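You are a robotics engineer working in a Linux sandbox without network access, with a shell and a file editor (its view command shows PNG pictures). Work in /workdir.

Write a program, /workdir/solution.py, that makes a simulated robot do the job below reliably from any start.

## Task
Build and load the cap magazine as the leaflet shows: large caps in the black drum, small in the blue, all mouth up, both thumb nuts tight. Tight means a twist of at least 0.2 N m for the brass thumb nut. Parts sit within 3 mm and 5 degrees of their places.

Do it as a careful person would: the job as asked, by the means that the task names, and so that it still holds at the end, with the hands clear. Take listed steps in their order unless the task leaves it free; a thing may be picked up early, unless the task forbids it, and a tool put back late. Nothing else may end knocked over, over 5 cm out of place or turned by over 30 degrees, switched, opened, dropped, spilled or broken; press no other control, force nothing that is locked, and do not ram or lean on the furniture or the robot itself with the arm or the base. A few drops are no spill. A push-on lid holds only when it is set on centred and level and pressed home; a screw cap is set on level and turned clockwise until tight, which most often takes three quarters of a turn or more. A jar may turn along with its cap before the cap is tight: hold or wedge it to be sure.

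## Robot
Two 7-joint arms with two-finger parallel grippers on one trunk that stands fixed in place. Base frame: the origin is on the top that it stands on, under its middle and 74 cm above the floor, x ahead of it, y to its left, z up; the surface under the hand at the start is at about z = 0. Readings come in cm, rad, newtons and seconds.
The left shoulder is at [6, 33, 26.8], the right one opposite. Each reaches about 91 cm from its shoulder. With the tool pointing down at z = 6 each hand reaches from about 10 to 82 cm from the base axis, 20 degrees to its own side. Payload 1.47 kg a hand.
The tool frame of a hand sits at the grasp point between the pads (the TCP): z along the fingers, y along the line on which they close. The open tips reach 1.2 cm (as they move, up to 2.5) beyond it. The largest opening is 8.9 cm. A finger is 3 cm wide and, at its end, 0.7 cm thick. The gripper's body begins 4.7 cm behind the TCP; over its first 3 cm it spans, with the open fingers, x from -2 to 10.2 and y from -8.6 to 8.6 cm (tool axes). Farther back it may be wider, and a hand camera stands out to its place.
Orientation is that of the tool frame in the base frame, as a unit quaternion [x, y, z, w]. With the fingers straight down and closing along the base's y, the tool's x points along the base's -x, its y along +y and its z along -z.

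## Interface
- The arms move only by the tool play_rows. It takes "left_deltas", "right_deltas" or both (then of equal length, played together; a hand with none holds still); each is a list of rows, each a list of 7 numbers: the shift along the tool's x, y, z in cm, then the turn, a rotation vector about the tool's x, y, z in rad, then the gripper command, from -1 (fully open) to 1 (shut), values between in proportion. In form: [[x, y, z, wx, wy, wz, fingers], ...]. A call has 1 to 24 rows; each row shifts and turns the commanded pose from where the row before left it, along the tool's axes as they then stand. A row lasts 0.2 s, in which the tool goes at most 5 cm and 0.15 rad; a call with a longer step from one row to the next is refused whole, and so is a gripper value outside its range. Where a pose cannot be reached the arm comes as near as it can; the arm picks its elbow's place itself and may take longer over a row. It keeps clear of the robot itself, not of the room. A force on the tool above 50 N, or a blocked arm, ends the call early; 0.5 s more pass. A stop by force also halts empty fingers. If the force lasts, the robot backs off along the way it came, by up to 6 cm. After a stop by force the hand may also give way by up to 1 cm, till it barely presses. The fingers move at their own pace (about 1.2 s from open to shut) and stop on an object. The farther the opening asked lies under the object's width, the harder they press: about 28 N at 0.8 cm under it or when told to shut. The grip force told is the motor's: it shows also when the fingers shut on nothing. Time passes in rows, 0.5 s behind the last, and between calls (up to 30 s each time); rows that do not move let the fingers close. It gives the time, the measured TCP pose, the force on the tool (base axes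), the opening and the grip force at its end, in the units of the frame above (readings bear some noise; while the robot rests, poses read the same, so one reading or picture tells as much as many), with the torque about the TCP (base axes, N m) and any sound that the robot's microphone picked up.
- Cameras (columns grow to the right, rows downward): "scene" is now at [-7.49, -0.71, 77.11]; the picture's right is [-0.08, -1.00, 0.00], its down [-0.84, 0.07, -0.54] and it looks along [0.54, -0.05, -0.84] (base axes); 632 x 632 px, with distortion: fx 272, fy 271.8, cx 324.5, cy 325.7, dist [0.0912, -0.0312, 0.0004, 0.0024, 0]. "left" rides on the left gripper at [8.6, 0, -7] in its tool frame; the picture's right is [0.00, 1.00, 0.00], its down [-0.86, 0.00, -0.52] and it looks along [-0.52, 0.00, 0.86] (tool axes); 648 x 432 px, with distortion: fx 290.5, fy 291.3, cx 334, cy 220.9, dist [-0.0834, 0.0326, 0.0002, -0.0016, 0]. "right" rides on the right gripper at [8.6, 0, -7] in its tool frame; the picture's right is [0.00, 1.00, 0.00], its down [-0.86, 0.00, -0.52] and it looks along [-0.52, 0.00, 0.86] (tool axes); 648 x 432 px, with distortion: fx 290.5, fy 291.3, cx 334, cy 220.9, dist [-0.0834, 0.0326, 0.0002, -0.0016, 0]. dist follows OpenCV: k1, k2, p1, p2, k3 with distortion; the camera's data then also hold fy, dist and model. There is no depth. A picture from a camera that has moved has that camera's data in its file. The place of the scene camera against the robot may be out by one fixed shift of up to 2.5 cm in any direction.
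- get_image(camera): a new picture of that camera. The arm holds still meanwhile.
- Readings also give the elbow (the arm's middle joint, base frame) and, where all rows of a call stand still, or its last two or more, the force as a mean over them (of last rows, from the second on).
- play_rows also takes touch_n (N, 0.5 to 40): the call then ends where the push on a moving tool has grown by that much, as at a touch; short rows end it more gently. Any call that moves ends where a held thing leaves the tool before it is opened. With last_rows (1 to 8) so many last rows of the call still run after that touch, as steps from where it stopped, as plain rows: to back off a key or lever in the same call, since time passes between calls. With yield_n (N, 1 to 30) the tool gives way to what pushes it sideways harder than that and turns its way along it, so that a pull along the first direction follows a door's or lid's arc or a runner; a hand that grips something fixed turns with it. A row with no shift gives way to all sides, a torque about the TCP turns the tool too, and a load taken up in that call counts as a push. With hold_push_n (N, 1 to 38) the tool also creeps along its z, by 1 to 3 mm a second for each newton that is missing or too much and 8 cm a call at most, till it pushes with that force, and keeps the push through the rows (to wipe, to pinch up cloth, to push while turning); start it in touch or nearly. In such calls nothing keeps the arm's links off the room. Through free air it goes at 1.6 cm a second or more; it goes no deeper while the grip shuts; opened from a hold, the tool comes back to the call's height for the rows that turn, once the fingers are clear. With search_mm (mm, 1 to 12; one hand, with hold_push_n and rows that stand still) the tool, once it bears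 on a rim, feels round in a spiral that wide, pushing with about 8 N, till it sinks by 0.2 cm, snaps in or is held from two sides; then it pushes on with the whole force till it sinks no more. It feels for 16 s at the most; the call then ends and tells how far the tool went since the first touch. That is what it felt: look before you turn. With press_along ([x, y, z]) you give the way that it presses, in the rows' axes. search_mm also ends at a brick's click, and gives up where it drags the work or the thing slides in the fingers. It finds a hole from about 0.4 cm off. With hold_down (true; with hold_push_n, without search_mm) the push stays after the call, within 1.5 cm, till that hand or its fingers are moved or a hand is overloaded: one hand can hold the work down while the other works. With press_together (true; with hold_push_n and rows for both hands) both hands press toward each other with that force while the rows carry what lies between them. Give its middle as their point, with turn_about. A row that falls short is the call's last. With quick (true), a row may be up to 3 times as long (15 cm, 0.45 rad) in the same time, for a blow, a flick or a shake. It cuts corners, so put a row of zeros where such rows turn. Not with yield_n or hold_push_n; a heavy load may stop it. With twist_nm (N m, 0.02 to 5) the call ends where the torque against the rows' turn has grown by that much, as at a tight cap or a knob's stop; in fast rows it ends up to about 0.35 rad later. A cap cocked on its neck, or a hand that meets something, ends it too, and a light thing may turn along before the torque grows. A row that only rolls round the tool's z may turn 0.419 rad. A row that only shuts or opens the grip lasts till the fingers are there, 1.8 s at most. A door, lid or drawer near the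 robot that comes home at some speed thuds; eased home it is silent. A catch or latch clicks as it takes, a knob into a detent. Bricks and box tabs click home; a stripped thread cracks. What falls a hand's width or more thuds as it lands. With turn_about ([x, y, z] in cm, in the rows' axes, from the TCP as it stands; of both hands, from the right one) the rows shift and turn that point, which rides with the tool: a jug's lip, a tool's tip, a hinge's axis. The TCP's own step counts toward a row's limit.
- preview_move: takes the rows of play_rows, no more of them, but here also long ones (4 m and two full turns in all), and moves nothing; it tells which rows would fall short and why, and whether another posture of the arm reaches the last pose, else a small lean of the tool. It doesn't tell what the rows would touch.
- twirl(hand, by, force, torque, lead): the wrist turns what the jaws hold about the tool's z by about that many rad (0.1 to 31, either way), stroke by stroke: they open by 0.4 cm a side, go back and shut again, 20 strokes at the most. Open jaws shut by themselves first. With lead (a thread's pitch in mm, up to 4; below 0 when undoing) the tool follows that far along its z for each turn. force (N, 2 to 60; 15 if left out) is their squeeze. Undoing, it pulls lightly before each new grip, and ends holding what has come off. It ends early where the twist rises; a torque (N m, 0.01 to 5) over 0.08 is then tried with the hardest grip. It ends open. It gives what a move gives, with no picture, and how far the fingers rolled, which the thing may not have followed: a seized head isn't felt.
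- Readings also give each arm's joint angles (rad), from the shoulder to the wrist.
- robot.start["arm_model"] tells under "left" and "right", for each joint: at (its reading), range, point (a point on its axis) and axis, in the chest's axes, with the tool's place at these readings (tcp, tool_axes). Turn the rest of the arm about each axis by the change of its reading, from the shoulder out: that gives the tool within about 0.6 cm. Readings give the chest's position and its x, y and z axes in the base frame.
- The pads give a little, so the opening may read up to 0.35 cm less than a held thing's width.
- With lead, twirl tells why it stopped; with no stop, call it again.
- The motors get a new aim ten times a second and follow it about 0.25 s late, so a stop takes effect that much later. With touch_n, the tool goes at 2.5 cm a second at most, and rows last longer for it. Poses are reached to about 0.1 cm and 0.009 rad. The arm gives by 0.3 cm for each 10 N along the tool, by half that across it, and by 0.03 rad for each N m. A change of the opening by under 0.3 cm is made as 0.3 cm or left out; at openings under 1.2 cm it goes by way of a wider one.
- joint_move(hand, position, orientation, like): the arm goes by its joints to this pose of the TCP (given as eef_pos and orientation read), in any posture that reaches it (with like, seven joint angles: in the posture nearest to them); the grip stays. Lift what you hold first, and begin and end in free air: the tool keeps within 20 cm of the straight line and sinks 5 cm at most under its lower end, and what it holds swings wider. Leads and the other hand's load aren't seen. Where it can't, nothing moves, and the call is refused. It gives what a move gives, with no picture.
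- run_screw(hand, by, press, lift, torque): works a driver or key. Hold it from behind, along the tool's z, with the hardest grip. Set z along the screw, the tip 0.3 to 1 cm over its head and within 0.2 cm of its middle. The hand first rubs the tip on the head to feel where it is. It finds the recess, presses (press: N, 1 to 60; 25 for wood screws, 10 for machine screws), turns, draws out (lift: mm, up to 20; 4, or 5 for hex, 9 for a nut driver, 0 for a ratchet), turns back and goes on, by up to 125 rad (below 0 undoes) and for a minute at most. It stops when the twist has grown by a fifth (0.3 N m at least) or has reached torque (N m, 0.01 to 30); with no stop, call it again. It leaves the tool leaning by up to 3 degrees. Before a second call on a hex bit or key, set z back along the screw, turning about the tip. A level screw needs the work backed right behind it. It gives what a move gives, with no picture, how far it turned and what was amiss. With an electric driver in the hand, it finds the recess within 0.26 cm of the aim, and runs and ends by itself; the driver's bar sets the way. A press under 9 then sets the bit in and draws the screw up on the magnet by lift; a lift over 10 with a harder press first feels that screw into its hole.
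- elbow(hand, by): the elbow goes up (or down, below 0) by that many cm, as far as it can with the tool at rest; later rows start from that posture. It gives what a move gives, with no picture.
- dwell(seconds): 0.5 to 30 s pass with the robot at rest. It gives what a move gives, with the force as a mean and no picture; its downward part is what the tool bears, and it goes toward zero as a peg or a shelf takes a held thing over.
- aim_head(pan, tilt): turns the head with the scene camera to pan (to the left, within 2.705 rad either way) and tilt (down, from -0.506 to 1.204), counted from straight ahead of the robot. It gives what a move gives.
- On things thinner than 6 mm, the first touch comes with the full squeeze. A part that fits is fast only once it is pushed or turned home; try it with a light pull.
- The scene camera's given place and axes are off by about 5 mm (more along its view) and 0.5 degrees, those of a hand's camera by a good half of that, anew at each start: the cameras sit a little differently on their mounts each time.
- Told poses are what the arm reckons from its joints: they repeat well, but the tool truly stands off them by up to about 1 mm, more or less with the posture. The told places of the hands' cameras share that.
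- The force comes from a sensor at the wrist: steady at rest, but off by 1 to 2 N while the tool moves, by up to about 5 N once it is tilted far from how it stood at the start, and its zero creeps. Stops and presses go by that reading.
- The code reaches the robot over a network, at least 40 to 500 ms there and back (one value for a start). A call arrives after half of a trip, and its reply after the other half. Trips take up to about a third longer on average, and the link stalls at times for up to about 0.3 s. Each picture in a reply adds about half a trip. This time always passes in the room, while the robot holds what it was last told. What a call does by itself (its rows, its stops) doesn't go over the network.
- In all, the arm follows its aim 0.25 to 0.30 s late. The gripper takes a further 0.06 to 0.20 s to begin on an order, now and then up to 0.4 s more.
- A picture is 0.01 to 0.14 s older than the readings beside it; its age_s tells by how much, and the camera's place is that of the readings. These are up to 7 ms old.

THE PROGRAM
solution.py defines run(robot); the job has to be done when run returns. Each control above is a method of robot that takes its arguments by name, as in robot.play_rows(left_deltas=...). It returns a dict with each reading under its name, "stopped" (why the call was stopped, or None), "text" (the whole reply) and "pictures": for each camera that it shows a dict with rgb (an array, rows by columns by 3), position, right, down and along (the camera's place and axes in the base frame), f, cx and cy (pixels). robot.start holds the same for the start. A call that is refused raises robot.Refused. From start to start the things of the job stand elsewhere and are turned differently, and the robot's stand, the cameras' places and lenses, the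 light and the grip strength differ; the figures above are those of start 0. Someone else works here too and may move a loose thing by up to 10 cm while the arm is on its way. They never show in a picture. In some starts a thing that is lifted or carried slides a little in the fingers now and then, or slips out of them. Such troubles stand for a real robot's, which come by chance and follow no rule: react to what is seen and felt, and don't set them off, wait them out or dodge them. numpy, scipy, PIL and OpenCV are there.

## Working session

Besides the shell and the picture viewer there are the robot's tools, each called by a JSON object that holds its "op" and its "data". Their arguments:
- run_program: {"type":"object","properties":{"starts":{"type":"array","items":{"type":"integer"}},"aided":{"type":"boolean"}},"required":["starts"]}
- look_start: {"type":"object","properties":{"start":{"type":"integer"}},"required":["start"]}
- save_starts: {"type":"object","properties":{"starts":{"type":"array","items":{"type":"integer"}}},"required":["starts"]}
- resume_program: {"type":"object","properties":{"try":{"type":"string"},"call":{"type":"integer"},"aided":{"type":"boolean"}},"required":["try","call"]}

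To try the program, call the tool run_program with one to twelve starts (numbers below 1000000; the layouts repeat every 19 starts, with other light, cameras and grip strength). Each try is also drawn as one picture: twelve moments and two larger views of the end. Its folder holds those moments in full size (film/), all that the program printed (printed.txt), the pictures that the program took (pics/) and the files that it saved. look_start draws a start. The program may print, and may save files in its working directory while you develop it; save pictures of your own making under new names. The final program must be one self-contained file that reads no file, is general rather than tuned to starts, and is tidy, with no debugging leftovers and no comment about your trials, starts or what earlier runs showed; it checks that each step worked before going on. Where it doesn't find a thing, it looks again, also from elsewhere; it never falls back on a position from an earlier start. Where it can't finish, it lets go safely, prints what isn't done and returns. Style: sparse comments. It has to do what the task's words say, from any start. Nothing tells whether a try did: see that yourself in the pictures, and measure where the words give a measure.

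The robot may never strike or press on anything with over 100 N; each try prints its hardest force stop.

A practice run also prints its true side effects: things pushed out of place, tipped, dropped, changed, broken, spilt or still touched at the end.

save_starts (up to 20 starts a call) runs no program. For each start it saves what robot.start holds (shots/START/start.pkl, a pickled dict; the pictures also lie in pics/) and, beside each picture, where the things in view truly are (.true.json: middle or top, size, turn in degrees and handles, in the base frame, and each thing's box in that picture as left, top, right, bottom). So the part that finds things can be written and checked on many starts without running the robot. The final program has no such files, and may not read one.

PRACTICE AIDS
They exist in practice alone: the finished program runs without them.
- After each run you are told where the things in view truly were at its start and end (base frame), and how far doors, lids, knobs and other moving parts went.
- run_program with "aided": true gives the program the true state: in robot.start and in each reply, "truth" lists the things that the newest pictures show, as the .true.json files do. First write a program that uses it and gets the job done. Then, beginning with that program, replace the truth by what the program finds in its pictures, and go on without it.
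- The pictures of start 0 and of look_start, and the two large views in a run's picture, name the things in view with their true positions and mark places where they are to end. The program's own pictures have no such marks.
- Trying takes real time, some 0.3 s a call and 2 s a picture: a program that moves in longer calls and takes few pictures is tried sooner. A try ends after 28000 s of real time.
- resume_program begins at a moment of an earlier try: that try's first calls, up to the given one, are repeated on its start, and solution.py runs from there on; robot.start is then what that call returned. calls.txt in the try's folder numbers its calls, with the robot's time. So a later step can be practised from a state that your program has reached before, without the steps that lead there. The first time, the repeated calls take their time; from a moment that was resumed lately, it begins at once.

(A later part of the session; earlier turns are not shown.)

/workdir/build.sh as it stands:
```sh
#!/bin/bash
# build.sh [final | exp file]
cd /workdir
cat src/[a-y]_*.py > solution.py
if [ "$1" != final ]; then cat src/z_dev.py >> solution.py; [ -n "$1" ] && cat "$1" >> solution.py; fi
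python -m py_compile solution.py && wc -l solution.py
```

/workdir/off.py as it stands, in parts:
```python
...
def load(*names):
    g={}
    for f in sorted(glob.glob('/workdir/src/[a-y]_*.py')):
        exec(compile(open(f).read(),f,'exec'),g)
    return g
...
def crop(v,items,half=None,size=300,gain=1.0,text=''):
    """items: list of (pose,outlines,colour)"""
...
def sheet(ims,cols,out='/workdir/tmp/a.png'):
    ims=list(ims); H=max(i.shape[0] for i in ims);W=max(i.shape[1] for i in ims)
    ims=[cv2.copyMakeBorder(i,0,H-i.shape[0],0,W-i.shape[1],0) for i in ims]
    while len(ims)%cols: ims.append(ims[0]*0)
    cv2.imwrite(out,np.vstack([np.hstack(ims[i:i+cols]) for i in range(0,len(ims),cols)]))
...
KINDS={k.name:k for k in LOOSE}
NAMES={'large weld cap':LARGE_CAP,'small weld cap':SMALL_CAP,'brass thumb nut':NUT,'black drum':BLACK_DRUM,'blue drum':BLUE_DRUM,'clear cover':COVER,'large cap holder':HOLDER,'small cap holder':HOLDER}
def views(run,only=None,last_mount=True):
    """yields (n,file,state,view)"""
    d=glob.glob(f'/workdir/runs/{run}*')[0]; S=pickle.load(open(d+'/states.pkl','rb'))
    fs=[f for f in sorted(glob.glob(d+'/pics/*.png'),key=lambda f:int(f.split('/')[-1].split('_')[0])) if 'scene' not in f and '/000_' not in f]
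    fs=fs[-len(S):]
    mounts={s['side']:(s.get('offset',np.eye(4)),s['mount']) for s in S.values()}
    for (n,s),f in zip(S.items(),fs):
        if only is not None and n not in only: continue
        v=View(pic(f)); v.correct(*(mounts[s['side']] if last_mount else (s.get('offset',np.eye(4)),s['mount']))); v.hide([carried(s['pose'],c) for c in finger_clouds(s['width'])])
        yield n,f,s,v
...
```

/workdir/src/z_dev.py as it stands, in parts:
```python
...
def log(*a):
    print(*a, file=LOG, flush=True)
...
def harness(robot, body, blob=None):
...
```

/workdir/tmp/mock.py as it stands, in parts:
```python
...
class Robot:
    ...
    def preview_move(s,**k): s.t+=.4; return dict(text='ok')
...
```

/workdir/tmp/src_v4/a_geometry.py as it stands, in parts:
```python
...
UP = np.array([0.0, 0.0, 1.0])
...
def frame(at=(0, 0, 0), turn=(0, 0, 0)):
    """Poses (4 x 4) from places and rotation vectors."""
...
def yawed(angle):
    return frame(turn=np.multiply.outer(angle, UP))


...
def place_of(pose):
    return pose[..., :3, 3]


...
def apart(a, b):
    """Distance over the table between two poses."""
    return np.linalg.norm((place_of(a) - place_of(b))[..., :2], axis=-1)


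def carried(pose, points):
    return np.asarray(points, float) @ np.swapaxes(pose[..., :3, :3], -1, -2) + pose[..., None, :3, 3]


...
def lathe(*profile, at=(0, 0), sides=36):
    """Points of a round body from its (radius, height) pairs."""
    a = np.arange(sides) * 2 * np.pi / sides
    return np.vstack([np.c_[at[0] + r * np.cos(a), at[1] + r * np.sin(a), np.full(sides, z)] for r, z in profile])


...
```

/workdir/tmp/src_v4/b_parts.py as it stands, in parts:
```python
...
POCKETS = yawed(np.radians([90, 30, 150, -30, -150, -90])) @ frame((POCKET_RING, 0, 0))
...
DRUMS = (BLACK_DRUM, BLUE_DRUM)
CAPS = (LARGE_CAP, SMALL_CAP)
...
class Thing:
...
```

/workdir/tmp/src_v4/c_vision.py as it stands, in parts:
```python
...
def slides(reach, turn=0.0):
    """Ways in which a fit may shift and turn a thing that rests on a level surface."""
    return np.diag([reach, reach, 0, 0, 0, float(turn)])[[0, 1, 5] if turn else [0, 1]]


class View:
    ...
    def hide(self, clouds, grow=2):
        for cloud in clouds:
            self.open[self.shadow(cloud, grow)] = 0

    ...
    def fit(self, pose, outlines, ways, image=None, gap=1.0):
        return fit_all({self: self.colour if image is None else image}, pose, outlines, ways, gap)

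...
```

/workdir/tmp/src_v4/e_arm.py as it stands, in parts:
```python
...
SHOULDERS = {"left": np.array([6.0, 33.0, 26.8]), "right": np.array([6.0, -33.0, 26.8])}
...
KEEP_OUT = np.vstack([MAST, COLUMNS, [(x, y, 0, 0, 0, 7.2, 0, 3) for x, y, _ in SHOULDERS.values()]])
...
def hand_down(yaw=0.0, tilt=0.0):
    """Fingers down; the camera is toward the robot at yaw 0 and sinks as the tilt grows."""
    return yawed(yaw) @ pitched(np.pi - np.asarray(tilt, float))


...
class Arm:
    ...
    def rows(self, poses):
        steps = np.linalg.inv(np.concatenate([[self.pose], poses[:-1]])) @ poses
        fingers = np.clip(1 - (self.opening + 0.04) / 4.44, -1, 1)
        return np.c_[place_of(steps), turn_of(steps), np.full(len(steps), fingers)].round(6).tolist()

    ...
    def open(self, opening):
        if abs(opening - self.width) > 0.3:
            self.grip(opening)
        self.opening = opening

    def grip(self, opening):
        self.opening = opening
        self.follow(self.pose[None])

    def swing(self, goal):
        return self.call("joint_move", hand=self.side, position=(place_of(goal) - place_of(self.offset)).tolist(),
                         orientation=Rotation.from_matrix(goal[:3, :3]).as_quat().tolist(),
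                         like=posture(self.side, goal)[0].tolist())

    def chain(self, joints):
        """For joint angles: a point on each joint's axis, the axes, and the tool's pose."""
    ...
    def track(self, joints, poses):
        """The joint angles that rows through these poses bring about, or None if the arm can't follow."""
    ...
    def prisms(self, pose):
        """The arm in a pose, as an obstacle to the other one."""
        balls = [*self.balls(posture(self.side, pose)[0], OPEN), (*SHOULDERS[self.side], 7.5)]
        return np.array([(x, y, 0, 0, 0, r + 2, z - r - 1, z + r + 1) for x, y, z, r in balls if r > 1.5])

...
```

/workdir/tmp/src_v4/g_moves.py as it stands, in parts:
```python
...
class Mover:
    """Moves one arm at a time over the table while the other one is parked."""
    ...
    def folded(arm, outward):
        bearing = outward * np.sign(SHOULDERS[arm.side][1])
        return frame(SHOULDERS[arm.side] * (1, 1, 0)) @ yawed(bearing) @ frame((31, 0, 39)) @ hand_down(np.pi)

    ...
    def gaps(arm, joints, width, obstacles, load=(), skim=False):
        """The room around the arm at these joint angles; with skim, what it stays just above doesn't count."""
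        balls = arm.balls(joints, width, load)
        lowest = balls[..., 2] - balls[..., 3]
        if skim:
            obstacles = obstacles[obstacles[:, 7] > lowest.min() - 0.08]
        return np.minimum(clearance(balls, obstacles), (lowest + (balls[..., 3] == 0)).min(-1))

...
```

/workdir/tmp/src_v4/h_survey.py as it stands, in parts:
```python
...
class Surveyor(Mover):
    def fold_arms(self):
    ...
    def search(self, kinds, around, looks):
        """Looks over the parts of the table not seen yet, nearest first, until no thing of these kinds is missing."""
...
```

```bash
cd /workdir && cat > tmp/selfc.py <<'E'
import sys,re; sys.path.insert(0,'/workdir')
from off import *
class R: start=pickle.load(open('shots/5/start.pkl','rb'))
A={h[0]:Arm(R,h,{}) for h in SHOULDERS}
def skel(a,q):
    pts,ax,T=a.chain(np.array(q)); return np.vstack([SHOULDERS[a.side]*(1,1,0),pts,place_of(T)])
def segd(a,b,c,d):
    u=np.linspace(0,1,30)[:,None]; P=a+u*(b-a); Q=c+u*(d-c); D=np.linalg.norm(P[:,None]-Q,axis=-1); i,j=np.unravel_index(D.argmin(),D.shape); return D.min(),i/29,j/29
if __name__=='__main__':
  print(skel(A['l'],np.zeros(7))); print(skel(A['l'],[0,-.5,0,2.1,0,1.6,0]))
  seen=set()
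  for f in sorted(glob.glob('runs/02*/log.txt')):
    Q={}
    for l in open(f):
        m=re.match(r'\[\d+\] t=\S+ \w+ ([lr]) .*?\[([^\]]*)\] yaw (\S+) tilt (\S+) w=(\S+).* q=(\[[^\]]*\])',l)
        if not m: continue
        h=m[1]; q=np.array(eval(m[6])); Q[h]=q
        if 'out of reach' in l:
            at=np.array([float(x) for x in m[2].split()]); key=(h,*at.round(0))
            if key in seen: continue
            seen.add(key); a=A[h]; T=a.chain(q)[2]; T[:3,3]=at
            if float(m[4])<1: T[:3,:3]=hand_down(np.radians(float(m[3])))[:3,:3]
            q=a.track(q,[T]*3)[-1]; o='l' if h=='r' else 'r'
            S=skel(a,q); O=skel(A[o],Q[o])
            if 'other arm' not in l: O=S[:5]; S=S[5:]
            D=sorted((round(d[0],1),i,round(d[1],2),j,round(d[2],2)) for i in range(len(S)-1) for j in range(len(O)-1) for d in [segd(S[i],S[i+1],O[j],O[j+1])])
            g=Mover.gaps(a,q,float(m[5]),np.vstack([KEEP_OUT,A[o].prisms(A[o].chain(Q[o])[2])]))
            print(f[5:16],h,at,'other' if 'other arm' in l else 'BODY',q.round(1),'gap %.1f'%g,[tuple(map(float,x)) for x in D[:3]])
E
python tmp/selfc.py
```

```text
[[  6.    33.     0.  ]
 [  6.    33.    26.8 ]
 [  6.    33.    26.8 ]
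 [  6.    33.    56.1 ]
 [ 11.25  33.    56.1 ]
 [  3.5   33.    90.35]
 [  3.5   33.    90.35]
 [ -4.1   33.   100.04]
 [ -4.1   33.01 115.02]]
[[ 6.   33.    0.  ]
 [ 6.   33.   26.8 ]
 [ 6.   33.   26.8 ]
 [-8.05 33.   52.52]
 [-3.44 33.   55.03]
 [31.02 33.   61.78]
 [31.02 33.   61.78]
 [38.04 33.   51.66]
 [37.17 33.01 36.7 ]]
020_start50 r [ 7.49 11.18 22.31] other [ 1.   0.1  0.3  2.1  0.6  1.3 -2.1] gap 4.3 [(21.9, 7.0, 0.69, 2.0, 0.1), (21.9, 7.0, 1.0, 0.0, 0.83), (22.1, 7.0, 0.79, 1.0, 0.0)]
020_start50 r [ 7.54 11.15 22.32] other [ 1.   0.1  0.3  2.1  0.6  1.3 -2.1] gap 4.4 [(21.9, 7.0, 0.72, 2.0, 0.1), (21.9, 7.0, 1.0, 0.0, 0.83), (22.1, 7.0, 0.79, 1.0, 0.0)]
020_start50 r [15.49 17.11 20.9 ] other [1.2 0.2 0.2 1.8 0.1 1.2 1.3] gap 2.3 [(18.5, 7.0, 1.0, 0.0, 0.79), (18.8, 7.0, 0.66, 1.0, 0.66), (18.8, 7.0, 0.66, 2.0, 0.0)]
020_start53 l [15.95 28.46 10.48] BODY [ 0.3 -0.5  0.   2.9  0.   1.4  0.1] gap 2.7 [(10.9, 2.0, 1.0, 0.0, 0.38), (18.6, 2.0, 0.59, 1.0, 0.0), (18.6, 2.0, 0.59, 2.0, 0.0)]
024_start78 l [ 22.45 -23.69   8.68] other [ 0.8  0.7  0.6  1.7 -0.5  1.   0.3] gap 3.3 [(18.9, 6.0, 1.0, 0.0, 0.9), (18.9, 7.0, 0.03, 0.0, 0.86), (19.2, 6.0, 1.0, 1.0, 0.0)]
024_start78 l [ 21.94 -25.64   7.72] other [ 0.9  0.7  0.5  1.6 -0.4  1.  -1.8] gap 1.2 [(17.6, 6.0, 1.0, 0.0, 0.86), (17.6, 7.0, 0.03, 0.0, 0.83), (18.0, 6.0, 1.0, 1.0, 0.0)]
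024_start78 l [ 21.91 -25.7    7.19] other [ 0.9  0.7  0.5  1.6 -0.4  0.9 -1.8] gap 1.6 [(17.5, 6.0, 1.0, 0.0, 0.83), (17.5, 7.0, 0.0, 0.0, 0.83), (18.1, 6.0, 1.0, 1.0, 0.0)]
024_start78 l [ 22.41 -23.62   8.27] other [ 0.8  0.6  0.6  1.7 -0.4  0.9  0.3] gap 3.3 [(18.9, 6.0, 1.0, 0.0, 0.86), (18.9, 7.0, 0.07, 0.0, 0.83), (19.2, 6.0, 1.0, 1.0, 0.0)]
024_start78 l [ 21.99 -25.89   6.07] other [ 0.9  0.7  0.5  1.6 -0.4  0.9 -1.8] gap 2.5 [(17.5, 6.0, 1.0, 0.0, 0.79), (17.5, 7.0, 0.17, 0.0, 0.69), (18.4, 6.0, 0.97, 1.0, 0.0)]
024_start79 l [ 16.96 -18.16  22.19] other [ 0.9  0.4  0.3  1.6  0.5  1.5 -2.1] gap 3.8 [(18.4, 7.0, 1.0, 0.0, 0.83), (19.0, 7.0, 1.0, 1.0, 0.0), (19.0, 7.0, 1.0, 2.0, 0.0)]
024_start79 l [ 16.78 -18.02  23.06] other [ 0.9  0.4  0.3  1.7  0.5  1.4 -2.1] gap 3.8 [(18.5, 7.0, 1.0, 0.0, 0.86), (18.8, 7.0, 1.0, 1.0, 0.0), (18.8, 7.0, 1.0, 2.0, 0.03)]
024_start87 r [13.56 15.21 22.23] other [ 0.9  0.2  0.3  1.9  0.5  1.3 -2.1] gap 4.4 [(19.3, 7.0, 1.0, 0.0, 0.83), (19.9, 7.0, 1.0, 1.0, 0.0), (19.9, 7.0, 1.0, 2.0, 0.0)]
024_start87 l [ 15.22 -17.     8.93] other [ 0.9  0.4  0.6  2.1 -0.3  0.8 -1.2] gap 1.0 [(18.5, 6.0, 1.0, 0.0, 0.9), (18.5, 7.0, 0.24, 0.0, 0.76), (18.6, 6.0, 1.0, 2.0, 0.07)]
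024_start87 l [ 15.77 -17.22   8.65] other [ 1.   0.4  0.4  2.1 -0.2  0.8 -2.5] gap 3.1 [(18.6, 6.0, 1.0, 0.0, 0.9), (18.6, 7.0, 0.9, 0.0, 0.38), (18.7, 6.0, 1.0, 2.0, 0.07)]
024_start87 l [ 15.74 -17.2   10.07] other [ 0.9  0.3  0.5  2.  -0.2  0.8 -2.4] gap 3.1 [(18.4, 6.0, 1.0, 2.0, 0.1), (18.4, 7.0, 0.0, 2.0, 0.1), (18.6, 6.0, 1.0, 0.0, 0.93)]
```

```bash
cd /workdir && python - <<'E'
import sys; sys.path.insert(0,'/workdir')
from off import *
P=pickle.load(open(glob.glob('runs/016*/probes.pkl')[0],'rb'))
import collections
D=collections.defaultdict(list)
for side,at,tilt,off,T,text in P:
    if side!='right': continue
    r=np.linalg.norm((place_of(T)-SHOULDERS['right'])[:2]); fl=np.linalg.norm((place_of(T)-24.7*T[:3,2]-SHOULDERS['right'])[:2])
    c='ok' if 'every' in text else ('J' if 'joint' in text else 'B')+('a' if 'another' in text else 'n')
    D[at,tilt].append(f'{off}:{r:.1f}/{fl:.0f}{c}')
for k,v in D.items(): print(k,' '.join(v))
E
grep -n "^\[1[12][0-9]\]\|plan" runs/020_start53/log.txt | sed -n '/^[0-9]*:\[11[5-9]/,/^[0-9]*:\[129/p' | cut -c1-200
```

```text
((2.6, -24.5, 0), 0.4) -75:9.6/16Bn -60:9.9/17ok -45:10.2/19ok -30:10.4/19ok -15:10.5/20ok 0:10.5/20ok 15:10.5/20ok 30:10.4/19ok 45:10.2/19Bn 60:9.9/17Bn 75:9.6/16Jn
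((2.6, -24.5, 0), 0.55) -75:9.6/19Bn -60:9.8/20ok -45:10.1/22ok -30:10.3/23ok -15:10.4/23ok 0:10.4/23ok 15:10.4/23ok 30:10.3/23ok 45:10.1/22Bn 60:9.8/20Bn 75:9.6/19Bn
((2.6, -24.5, 0), 0.7) -75:9.6/22Bn -60:9.9/23ok -45:10.2/25ok -30:10.4/26ok -15:10.5/26ok 0:10.5/26ok 15:10.5/26ok 30:10.4/26ok 45:10.2/25Bn 60:9.9/23Bn 75:9.6/22Bn
((2.6, -24.5, 0), -0.7) -75:9.6/22Bn -60:9.9/23ok -45:10.2/25Ba -30:10.4/26ok -15:10.5/26ok 0:10.5/26ok 15:10.5/26ok 30:10.4/26Ba 45:10.2/25Bn 60:9.9/23Jn 75:9.6/22Jn
((2.6, -24.5, 0), -0.85) -75:9.7/24Bn -60:10.0/26ok -45:10.3/27ok -30:10.5/28ok -15:10.7/29Bn 0:10.7/29ok 15:10.7/29ok 30:10.5/28ok 45:10.3/27Bn 60:10.0/26Jn 75:9.7/24Jn
((2.6, -24.5, 0), -1.0) -75:9.8/26ok -60:10.2/28ok -45:10.5/30ok -30:10.7/31ok -15:10.9/31Bn 0:10.9/32Bn 15:10.9/31ok 30:10.7/31ok 45:10.5/30Ba 60:10.2/28Jn 75:9.8/26Jn
((10.1, -25, 0), 0.4) -75:9.4/16Bn -60:9.7/17Bn -45:10.0/18ok -30:10.2/19ok -15:10.3/20ok 0:10.4/20ok 15:10.3/20ok 30:10.2/19ok 45:10.0/18ok 60:9.7/17Bn 75:9.4/16Jn
((10.1, -25, 0), 0.55) -75:9.4/19Bn -60:9.7/20Bn -45:9.9/21ok -30:10.1/22ok -15:10.2/23ok 0:10.2/23ok 15:10.2/23ok 30:10.1/22ok 45:9.9/21ok 60:9.7/20ok 75:9.4/19Bn
((10.1, -25, 0), 0.7) -75:9.4/21Bn -60:9.7/23Bn -45:10.0/24ok -30:10.2/25ok -15:10.3/26ok 0:10.3/26ok 15:10.3/26ok 30:10.2/25ok 45:10.0/24ok 60:9.7/23ok 75:9.4/21Bn
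((10.1, -25, 0), -0.7) -75:9.4/21Bn -60:9.7/23Bn -45:10.0/24ok -30:10.2/25ok -15:10.3/26ok 0:10.3/26ok 15:10.3/26ok 30:10.2/25ok 45:10.0/24ok 60:9.7/23ok 75:9.4/21Bn
((10.1, -25, 0), -0.85) -75:9.5/24Bn -60:9.9/26Bn -45:10.1/27ok -30:10.4/28ok -15:10.5/29ok 0:10.5/29ok 15:10.5/29ok 30:10.4/28ok 45:10.1/27ok 60:9.9/26ok 75:9.5/24Bn
((10.1, -25, 0), -1.0) -75:9.6/26Bn -60:10.0/28ok -45:10.3/30ok -30:10.6/31ok -15:10.7/31ok 0:10.8/32ok 15:10.7/31ok 30:10.6/31ok 45:10.3/30Bn 60:10.0/28Bn 75:9.6/26Bn
196:[115] t=193.2 play_rows l n=5 {'touch_n': 5} [33.48  4.64  5.85] yaw -150.1 tilt 31.8 w=1.57 gf=18.3 F=[0.1, -0.4, 0.1] q=[0.8, 0.3, -0.2, 2.3, 0.7, 1.0, 0.6]  
197:[116] t=194.2 play_rows l n=1  [33.48  4.64  5.85] yaw -150.1 tilt 31.8 w=2.48 gf=0.1 F=[-0.2, -0.4, 0.1] q=[0.8, 0.3, -0.2, 2.3, 0.7, 1.0, 0.6]  
198:[117] t=195.6 play_rows l n=4  [33.48  4.64 10.6 ] yaw -149.9 tilt 31.7 w=2.48 gf=0.1 F=[-0.3, -0.3, -0.1] q=[0.8, 0.1, -0.2, 2.3, 0.6, 1.1, 0.7]  
199:[118] picture left
202:  plan large cap [22.84  7.27  1.  ] ('left', np.float64(3.89), '[22.98  7.27  3.7 ] yaw 180.0 tilt 22.9', '')
203:  plan large cap [15.58 28.48  1.  ] ('left', np.float64(3.16), '[15.95 28.39  3.72] yaw 165.0 tilt 31.5', '')
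204:[119] joint_move REFUSED it found no way there; nothing moved
205:[120] t=198.7 joint_move l n=0  [15.94 28.44 10.6 ] yaw 165.2 tilt 31.6 w=2.48 gf=0.1 F=[0.1, -0.5, 0.1] q=[0.3, -0.6, 0.0, 3.0, 0.0, 1.4, 0.1]  
206:[121] t=199.5 play_rows l n=2  [15.95 28.46 10.48] yaw 165.2 tilt 31.6 w=2.48 gf=0.0 F=[0.0, -0.4, 0.0] q=[0.3, -0.6, 0.0, 3.0, 0.0, 1.4, 0.1]  {'left hand out of reach, approached as far as the a
208:  plan large cap [15.58 28.48  1.  ] ('left', np.float64(3.06), '[15.85 28.21  3.72] yaw 135.0 tilt 31.5', '')
209:  plan large cap [22.84  7.27  1.  ] ('left', np.float64(4.05), '[22.98  7.27  3.7 ] yaw 180.0 tilt 22.9', '')
210:[122] t=201.1 play_rows l n=5  [15.95 28.46 10.49] yaw 165.2 tilt 31.6 w=2.48 gf=0.2 F=[0.0, -0.4, 0.0] q=[0.3, -0.6, 0.0, 3.0, 0.0, 1.4, 0.1]  {'left hand out of reach, approached as far as the a
212:  plan large cap [15.58 28.48  1.  ] ('left', np.float64(3.64), '[16.18 28.83  3.69] yaw -150.0 tilt 40.1', '')
213:  plan large cap [22.84  7.27  1.  ] ('left', np.float64(4.05), '[22.98  7.27  3.7 ] yaw 180.0 tilt 22.9', '')
214:[123] t=202.6 play_rows l n=8  [15.95 28.46 10.49] yaw 165.2 tilt 31.6 w=2.48 gf=0.0 F=[-0.1, -0.1, 0.2] q=[0.3, -0.6, 0.0, 3.0, 0.0, 1.4, 0.1]  {'left hand out of reach, approached as far as the 
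216:  plan large cap [15.58 28.48  1.  ] ('left', np.float64(3.75), '[15.58 27.79  3.69] yaw 90.0 tilt 40.1', '')
217:  plan large cap [22.84  7.27  1.  ] ('left', np.float64(4.05), '[22.98  7.27  3.7 ] yaw 180.0 tilt 22.9', '')
218:[124] t=204.8 play_rows l n=12  [15.84 28.22  9.72] yaw 143.1 tilt 33.9 w=2.48 gf=0.0 F=[-0.2, -0.1, 0.0] q=[0.5, -0.5, 0.1, 2.9, -0.0, 1.3, -0.1]  {'left hand out of reach, approached as far as t
220:  plan large cap [15.58 28.48  1.  ] ('left', np.float64(6.82), '[15.95 28.39  3.72] yaw 165.0 tilt 31.5', '')
221:  plan large cap [22.84  7.27  1.  ] ('left', np.float64(4.07), '[22.98  7.27  3.7 ] yaw 180.0 tilt 22.9', '')
222:[125] t=207.1 joint_move l n=0  [22.97  7.31  7.91] yaw 179.7 tilt 23.2 w=2.48 gf=0.1 F=[0.0, -0.1, 0.1] q=[0.8, -0.1, 0.1, 2.6, 0.4, 0.9, 0.6]  
223:[126] picture left
226:  plan large cap [22.82  7.03  1.  ] ('left', np.float64(3.77), '[22.96  7.03  3.7 ] yaw 180.0 tilt 22.9', '')
227:[127] t=209.7 play_rows l n=2  [22.98  7.1   5.7 ] yaw -179.8 tilt 22.6 w=2.48 gf=0.0 F=[-0.2, -0.8, 0.0] q=[0.8, 0.0, 0.1, 2.6, 0.4, 0.9, 0.5]  
228:[128] preview every row is in reach
229:[129] t=211.4 play_rows l n=5 {'touch_n': 5} [22.96  6.95  3.76] yaw -179.9 tilt 23.1 w=2.48 gf=0.3 F=[-1.0, -0.8, 1.9] q=[0.8, 0.1, 0.1, 2.6, 0.4, 0.8, 0.5]  
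```

```bash
cd /workdir && cat > tmp/e_probe2.py <<'E'
def body(job):
    R = job.robot; L, Rt = job.arms
    job.fold_arms()
    probes = []
    def probe(arm, tag, centre, bearing, z, tilt, off, far, near):
        out = np.array([np.cos(bearing), np.sin(bearing), 0])
        turn = hand_down(bearing + np.pi + off + np.pi * (tilt < 0), tilt)
        P = np.array([frame(centre + r * out + z * UP) @ turn for r in (far, near)])
        try: t = R.r.preview_move(**{arm.side + '_deltas': arm.rows(P)})['text']
        except R.Refused as e: t = 'refused ' + str(e)
        probes.append((arm.side, tag, bearing, z, tilt, off, near, P, t))
    for arm, other, s in ((Rt, L, -1), (L, Rt, 1)):
        col = SHOULDERS[arm.side] * (1, 1, 0)
        other.swing(job.folded(other, 1.1))
        for bearing in (0.0, 1.6 * s, -1.0 * s) if arm is Rt else (-0.4,):
            for tilt in (0.4, 0.55, 0.7, -0.7, -0.85, -1.08):
                out = np.array([np.cos(bearing), np.sin(bearing), 0])
                if tilt in (0.4, -0.7):
                    try:
                        arm.swing(frame(col + 31 * out + 39 * UP) @ hand_down(bearing + np.pi))
                        arm.swing(frame(col + 20 * out + 16 * UP) @ hand_down(bearing + np.pi + np.pi * (tilt < 0) * .85, 0.5 * np.sign(tilt)))
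                        arm.grip(3.6)
                    except Refusal as e: log('no swing', e)
                for z in (2.5, 3.5, 5, 6.5, 8, 10, 13):
                    for off in (0.0, -0.5, 0.5) if z in (3.5, 8) else (0.0,):
                        probe(arm, 'own', col, bearing, z, tilt, off, 19, 6)
        arm.swing(frame(col + (31, 0, 39)) @ hand_down(np.pi))
        arm.swing(frame((24, 0, 16)) @ hand_down(np.pi, 0.5)); arm.grip(2.5)
        for tilt in (0.2, 0.4, 0.55, 0.7):
            for z in (3.5, 5, 6.5, 8, 10, 13):
                for off in (0.0, -0.5, 0.5) if z in (3.5, 8) else (0.0,):
                    probe(arm, 'mast', np.array([0, 1.3, 0]), 0.0, z, tilt, off, 22, 5)
        arm.swing(job.folded(arm, 0.0)); other.swing(job.folded(other, 0.0))
        pickle.dump(probes, open('probes.pkl', 'wb'))
    job.active = None
def run(robot):
    harness(robot, body)
E
./build.sh tmp/e_probe2.py
```

```text
1948 solution.py
```

{"op": "run_program", "data": {"starts": [1], "aided": true}}

```text
start 1: the program ran to its end; ended at 176 s after 382 calls; force stops 0; side effects: none; picture: runs/025_start1/film.png
truly, at the start (base frame, cm): black drum middle [40.3, 3.1, 1.3], turned -160.0 degrees; large weld cap middle [11.3, -13.5, 1.0], turned -154.0 degrees; large weld cap middle [37.2, 15.5, 1.0], turned 147.0 degrees; large weld cap middle [7.6, 8.4, 1.0], turned -51.0 degrees; large weld cap middle [12.5, 6.9, 1.0], turned -94.0 degrees; large weld cap middle [30.8, 0.4, 1.0], turned 36.0 degrees; blue drum middle [46.9, -37.0, 1.3], turned -84.0 degrees; small weld cap middle [21.8, -32.8, 0.8], turned -49.0 degrees; small weld cap middle [28.5, -31.6, 0.8], turned 154.0 degrees; small weld cap middle [39.0, -34.8, 0.8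], turned 129.0 degrees; clear cover middle [44.6, -17.6, 1.6], turned -95.0 degrees; brass thumb nut middle [16.4, -11.0, 0.9], turned 1.0 degrees; leaflet middle [64.9, -25.0, 13.3], turned -94.0 degrees; large cap holder middle [23.5, 4.5, 0.8], turned -90.0 degrees
truly, at the end (base frame, cm): black drum middle [40.3, 3.1, 1.3], turned -160.0 degrees; large weld cap middle [11.3, -13.5, 1.0], turned -154.0 degrees; large weld cap middle [37.2, 15.5, 1.0], turned 147.0 degrees; large weld cap middle [7.6, 8.4, 1.0], turned -51.0 degrees; large weld cap middle [12.5, 6.9, 1.0], turned -94.0 degrees; large weld cap middle [30.8, 0.4, 1.0], turned 36.0 degrees; large weld cap middle [26.5, -35.7, 1.0], turned 41.0 degrees; blue drum middle [46.9, -37.0, 1.3], turned -84.0 degrees; small weld cap middle [21.8, -32.8, 0.8], turned -49.0 degrees; small weld cap middle [17.5, -15.3, 0.8], turned 179.0 degrees; small weld cap middle [28.5, -31.6, 0.8], turned 154.0 degrees; small weld cap middle [17.6, -49.1, 0.8], turned 69.0 degrees; small weld cap middle [18.1, -28.4, 0.8], turned -137.0 degrees; small weld cap middle [39.0, -34.8, 0.8], turned 129.0 degrees; clear cover middle [44.6, -17.6, 1.6], turned -95.0 degrees; brass thumb nut middle [16.4, -11.0, 0.9], turned 1.0 degrees
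Not mounted: all parts. Last trouble: .
t 176.2 troubles {}
```

```bash
cd /workdir && cat > tmp/pr2.py <<'E'
import sys,re; sys.path.insert(0,'/workdir')
from off import *
P=pickle.load(open(glob.glob('runs/025*/probes.pkl')[0],'rb'))
import collections
D=collections.defaultdict(list)
for side,tag,bearing,z,tilt,off,near,T,text in P:
    m=re.search(r'\(row (\d): ([^;]*); short by ([0-9.]+) cm and ([0-9.]+)',text)
    if not m: c=text[:12]
    else: c=('!1' if m[1]=='1' else '')+f'{near+float(m[3]):.1f}'+('' if 'body' in m[2] else 'J' if 'joint' in m[2] else '?')+('*' if float(m[4])>.03 else '')
    D[side,tag,bearing,tilt].append((f'z{z}:' if off==0 else '')+c)
for k,v in D.items(): print(k,' '.join(v))
print(P[0][-1])
E
python tmp/pr2.py; grep -c "no swing" runs/025*/log.txt
```

```text
('right', 'own', 0.0, 0.4) z2.5:9.9 z3.5:10.4J 11.2J 11.2J z5:10.6J z6.5:10.6 z8:10.6 11.7 11.7 z10:10.6 z13:9.5
('right', 'own', 0.0, 0.55) z2.5:9.7 z3.5:10.2 11.3 11.3 z5:10.9 z6.5:10.9 z8:10.9 12.0 12.0 z10:10.9 z13:9.8
('right', 'own', 0.0, 0.7) z2.5:9.7 z3.5:10.5 11.6 11.6 z5:11.0 z6.5:11.0 z8:11.0 12.1 12.1 z10:10.9 z13:9.9
('right', 'own', 0.0, -0.7) z2.5:10.6 z3.5:10.6 11.4 11.5 z5:11.0 z6.5:11.0 z8:11.0 12.1 12.1 z10:10.9 z13:10.6
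('right', 'own', 0.0, -0.85) z2.5:9.6 z3.5:10.7 12.0 11.8 z5:11.1 z6.5:11.1 z8:11.1 12.2 12.1 z10:10.6 z13:10.1
('right', 'own', 0.0, -1.08) z2.5:10.1 z3.5:11.1 12.2 12.2 z5:11.1 z6.5:11.1 z8:11.1 12.2 12.2 z10:10.5 z13:10.1
('right', 'own', -1.6, 0.4) z2.5:8.6 z3.5:10.1J 9.2 11.0J z5:10.1J z6.5:9.1 z8:9.1J 9.8 10.1 z10:9.1 z13:8.8
('right', 'own', -1.6, 0.55) z2.5:8.0 z3.5:8.6 9.4 9.7 z5:9.4 z6.5:9.4 z8:9.4 9.9 10.2 z10:9.4 z13:9.1
('right', 'own', -1.6, 0.7) z2.5:8.0 z3.5:8.8 9.5 9.8 z5:9.5 z6.5:9.5 z8:9.5 10.1 10.3 z10:9.5 z13:9.3
('right', 'own', -1.6, -0.7) z2.5:9.8 z3.5:9.8 9.9 9.9 z5:9.8 z6.5:9.7 z8:10.1 10.3 10.4 z10:9.8 z13:10.6
('right', 'own', -1.6, -0.85) z2.5:8.3 z3.5:9.4 10.1J 10.2 z5:9.7 z6.5:9.7 z8:9.7 10.2 10.4 z10:9.4 z13:9.4
('right', 'own', -1.6, -1.08) z2.5:8.7 z3.5:9.8 10.2 10.5 z5:9.8 z6.5:9.8 z8:9.8 10.2 10.5 z10:9.8 z13:9.5
('right', 'own', 1.0, 0.4) z2.5:9.0 z3.5:10.1J 11.0J 11.0J z5:10.1J z6.5:10.1 z8:10.1 11.0 10.6 z10:10.1 z13:9.0
('right', 'own', 1.0, 0.55) z2.5:9.0 z3.5:9.7 10.6 10.1 z5:10.3 z6.5:10.3 z8:10.3 11.1 10.7 z10:10.3 z13:9.1
('right', 'own', 1.0, 0.7) z2.5:9.1 z3.5:9.9 10.9 10.3 z5:10.5 z6.5:10.5 z8:10.5 11.3 11.0 z10:10.3 z13:9.3
('right', 'own', 1.0, -0.7) z2.5:9.8 z3.5:9.9 10.9 10.4 z5:10.5 z6.5:10.5 z8:10.5 11.3 11.0 z10:10.4 z13:10.6
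('right', 'own', 1.0, -0.85) z2.5:9.1 z3.5:10.3 11.3 10.7 z5:10.6 z6.5:10.6 z8:10.6 11.4 11.0 z10:10.1 z13:9.4
('right', 'own', 1.0, -1.08) z2.5:9.7 z3.5:10.6 11.4 11.1 z5:10.6 z6.5:10.6 z8:10.6 11.4 11.1 z10:9.9 z13:9.4
('right', 'mast', 0.0, 0.2) z3.5:7.1 7.8 7.4 z5:7.4 z6.5:7.4 z8:5.4 6.1 5.4 z10:5.4 z13:every row is
('right', 'mast', 0.0, 0.4) z3.5:7.4 8.1 7.5 z5:7.8 z6.5:7.8 z8:5.8 6.3 5.9 z10:5.8 z13:every row is
('right', 'mast', 0.0, 0.55) z3.5:7.5 8.2 7.9 z5:8.1 z6.5:7.5 z8:6.1 6.5 6.2 z10:6.1 z13:every row is
('right', 'mast', 0.0, 0.7) z3.5:7.9 8.6 8.3 z5:8.2 z6.5:7.4 z8:6.2 6.6 6.3 z10:6.2 z13:every row is
('left', 'own', -0.4, 0.4) z2.5:9.9 z3.5:10.4J 11.0J 11.0J z5:10.6J z6.5:10.6 z8:10.6 11.4 11.6 z10:10.6 z13:9.4
('left', 'own', -0.4, 0.55) z2.5:9.5 z3.5:10.2 10.9 11.1 z5:10.9 z6.5:10.9 z8:10.9 11.6 11.8 z10:10.9 z13:9.7
('left', 'own', -0.4, 0.7) z2.5:9.5 z3.5:10.3 11.1 11.4 z5:11.0 z6.5:11.0 z8:11.0 11.8 12.0 z10:10.9 z13:9.8
('left', 'own', -0.4, -0.7) z2.5:10.4 z3.5:10.4 11.1 11.3 z5:10.9 z6.5:10.9 z8:10.9 11.8 12.8 z10:10.7 z13:10.7
('left', 'own', -0.4, -0.85) z2.5:9.6 z3.5:10.7 11.6 11.8 z5:11.0 z6.5:11.0 z8:11.4 11.8 12.5 z10:13.6 z13:13.3
('left', 'own', -0.4, -1.08) z2.5:10.1 z3.5:11.1 11.8 12.0 z5:11.1 z6.5:11.1 z8:11.1 12.0 12.0 z10:10.3 z13:9.9
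('left', 'mast', 0.0, 0.2) z3.5:7.1 7.9 7.4 z5:7.5 z6.5:7.5 z8:5.4 6.1 5.4 z10:5.4 z13:every row is
('left', 'mast', 0.0, 0.4) z3.5:7.4 8.1 7.7 z5:7.9 z6.5:7.8 z8:5.8 6.3 5.9 z10:5.8 z13:every row is
('left', 'mast', 0.0, 0.55) z3.5:7.7 8.3 7.9 z5:8.1 z6.5:7.5 z8:6.1 6.5 6.2 z10:6.1 z13:every row is
('left', 'mast', 0.0, 0.7) z3.5:8.1 8.6 8.5 z5:8.3 z6.5:7.3 z8:6.2 6.6 6.3 z10:6.2 z13:every row is
right hand would fall short: row 2 (row 2: the arm would meet the robot's body; short by 3.9 cm and 0.0 rad; no clear posture reaches the last pose from here)
0
```

```bash
cd /workdir && cat > tmp/pk.py <<'E'
import sys; sys.path.insert(0,'/workdir')
from off import *
ims=[]; E=[]
for run in sys.argv[1:]:
    S=pickle.load(open(glob.glob(f'runs/{run}*')[0]+'/states.pkl','rb'))
    ns=[n for n,s in S.items() if s['load'] and 'cap' in s['load'][0]]
    for n,f,s,v in views(run,ns):
        kind=KINDS[s['load'][0]]; held=s['pose']@s['load'][1]
        seat=min((p for k,p,m,fl in s['seats'] if k==kind.name),key=lambda p:apart(p,held))
        if apart(seat,held)>1: continue
        drum=DRUMS[CAPS.index(kind)]
        rim=lathe((kind.radius+.1,2.8-seat[2,3]))
        v.hide([carried(held,kind.body)],1)
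        pose,score,seen=v.fit(seat,[rim],slides(.2))
        t=[t for t in s['truth'] if t['name']==drum.name]; err=None
        if t:
            P=frame((*t[0]['centre'][:2],0))@yawed(np.radians(t[0]['yaw']-90))@POCKETS
            P=min(P,key=lambda p:apart(p,seat)); err=(place_of(pose)-place_of(P))[:2]; nom=(place_of(seat)-place_of(P))[:2]
            c=[t for t in s['truth'] if NAMES.get(t['name']) is kind and t['centre'][2]>4.5]
            if c: ce=(Thing(kind,held).middle-c[0]['centre'])[:2]; E.append([np.linalg.norm(nom-ce),np.linalg.norm(err-ce),score,seen,np.linalg.norm(err),np.linalg.norm(nom)])
        ims.append(crop(v,[(pose,[rim],(0,255,0))],half=45,size=150,gain=1.6,text=f'{run[-2:]} {n} {score:.2f} {seen:.1f}\n{(place_of(pose)-place_of(seat))[:2]}'))
E=np.array(E); print(len(E),np.percentile(E,[0,10,50,90,100],axis=0))
sheet(ims[:72],12)
E
python tmp/pk.py 024_start86 024_start78 024_start93 023_start57 023_start65 024_start79 024_start80 024_start94
```

```text
98 [[0.01 0.   0.49 0.33 0.02 0.01]
 [0.04 0.05 0.71 0.91 0.03 0.02]
 [0.11 0.14 0.78 1.   0.1  0.06]
 [0.22 0.22 0.83 1.   0.2  0.16]
 [0.38 0.4  0.87 1.   0.38 0.38]]
```

View /workdir/tmp/a.png

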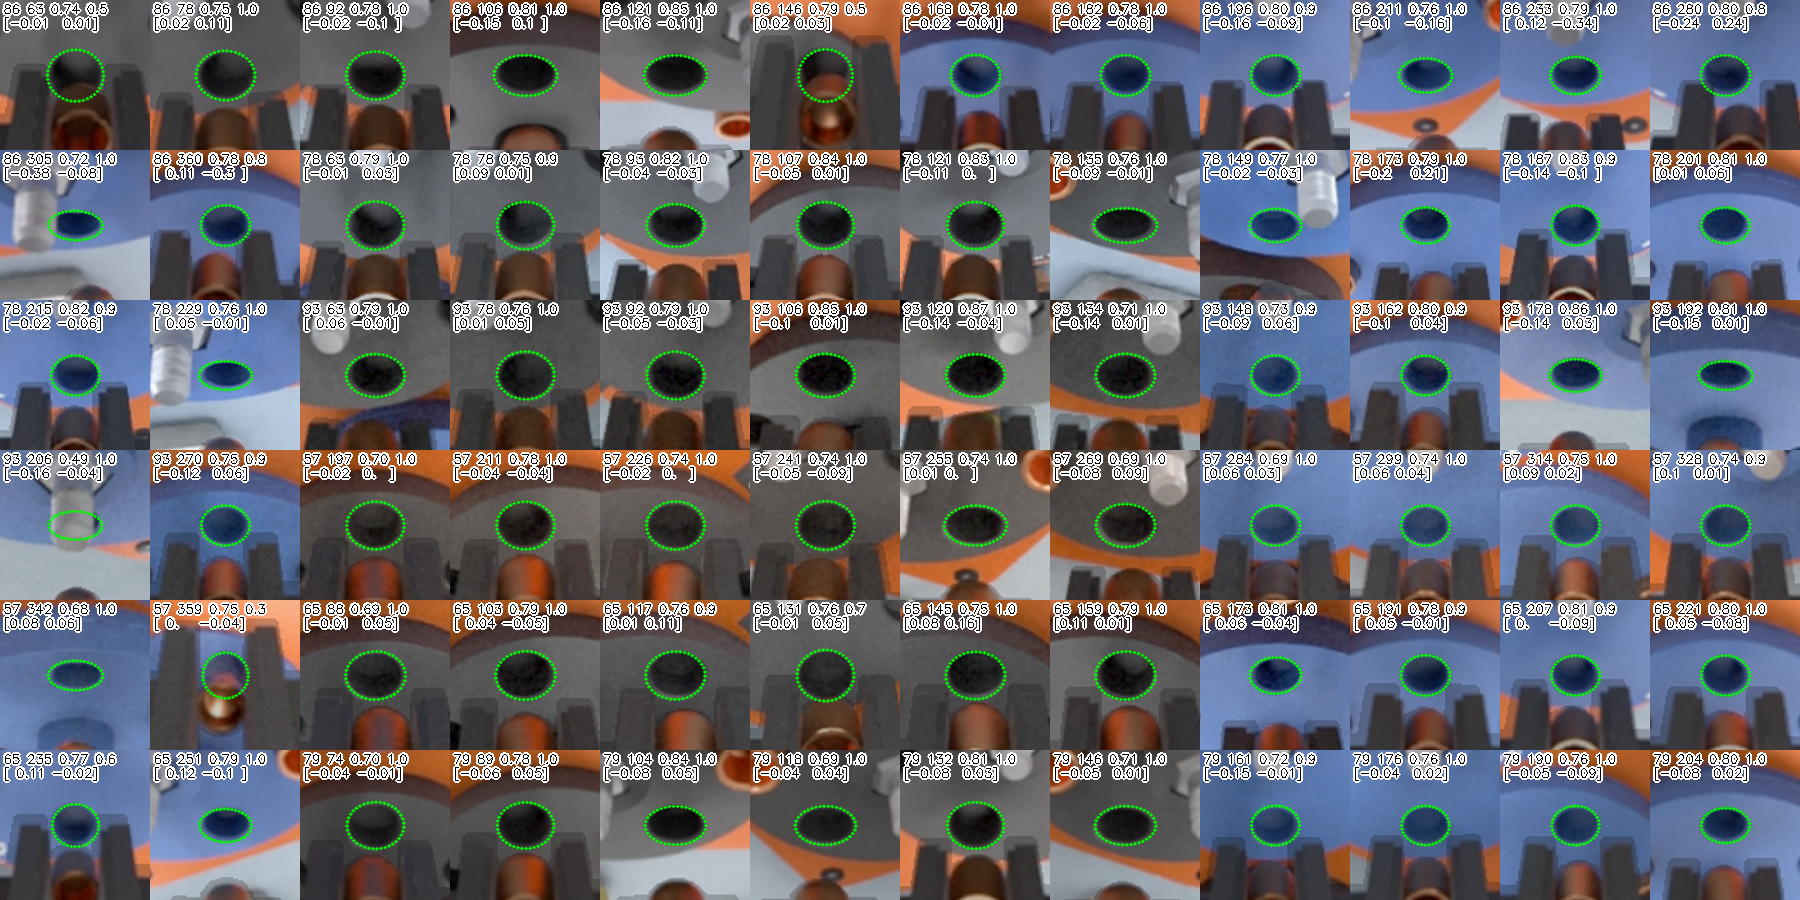

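```bash
cd /workdir && for d in runs/02[034]_*; do echo -n "$(basename $d) "; awk '/=== fill/{k=$3" "$4} /search_mm/{c[k]++} /steadied/{s[k]++} END{for(i in c) printf "feel %s:%d; ",i,c[i]; for(i in s) printf "steady %s:%d; ",i,s[i]; print ""}' $d/log.txt; done
sed -i 's/^            if c: ce=.*/            if c:\n                ce=(Thing(kind,held).middle-c[0]["centre"])[:2]; tg=seat[:2,1]; d=(place_of(pose)-place_of(seat))[:2]*(score>.6); t1=tg*(tg@d); th=t1*ramp(abs(tg@d),.05,.25)\n                hp=v0.fit(held,kind.edges,slides(.12))[0]; hd=(place_of(hp)-place_of(held))[:2]\n                E.append([np.linalg.norm(nom+x-ce) for x in (0,d,d\/2,t1,.7*t1,th,d-hd,(d-hd)\/2,t1-hd\/2)])/; s/^        v.hide(\[carried(held/        import copy; v0=copy.copy(v); v0.open=v.open.copy()\n&/; s/\[0,10,50,90,100\]/[50,75,90,97,100]/' tmp/pk.py; python tmp/pk.py 024_start86 024_start78 024_start93 023_start57 023_start65 024_start79 024_start80 024_start94 024_start85 024_start87 023_start54 023_start58 020_start50 020_start53
```

```text
020_start50 feel black drum:1; feel cover [30.:1; steady small cap:2; 
020_start53 steady small cap:1; 
023_start54 
023_start57 feel black drum:1; 
023_start58 feel black drum:1; steady small cap:1; 
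023_start65 feel cover [58.04:1; feel black drum:1; 
024_start78 feel blue drum:1; feel small cap:1; steady small cap:1; 
024_start79 
024_start80 
024_start82 feel blue drum:1; 
024_start85 
024_start86 feel small cap:4; steady large cap:2; steady small cap:5; 
024_start87 steady large cap:1; steady small cap:1; 
024_start90 feel blue drum:1; 
024_start93 feel black drum:1; feel thumb nut:1; steady small cap:1; 
024_start94 feel thumb nut:1; feel cover [:1; 
168 [[0.09 0.14 0.1  0.1  0.09 0.09 0.1  0.08 0.09]
 [0.13 0.18 0.15 0.15 0.14 0.13 0.15 0.12 0.12]
 [0.18 0.23 0.19 0.19 0.18 0.18 0.22 0.16 0.16]
 [0.27 0.28 0.24 0.23 0.22 0.21 0.27 0.21 0.21]
 [0.38 0.4  0.32 0.3  0.3  0.3  0.34 0.25 0.23]]
```

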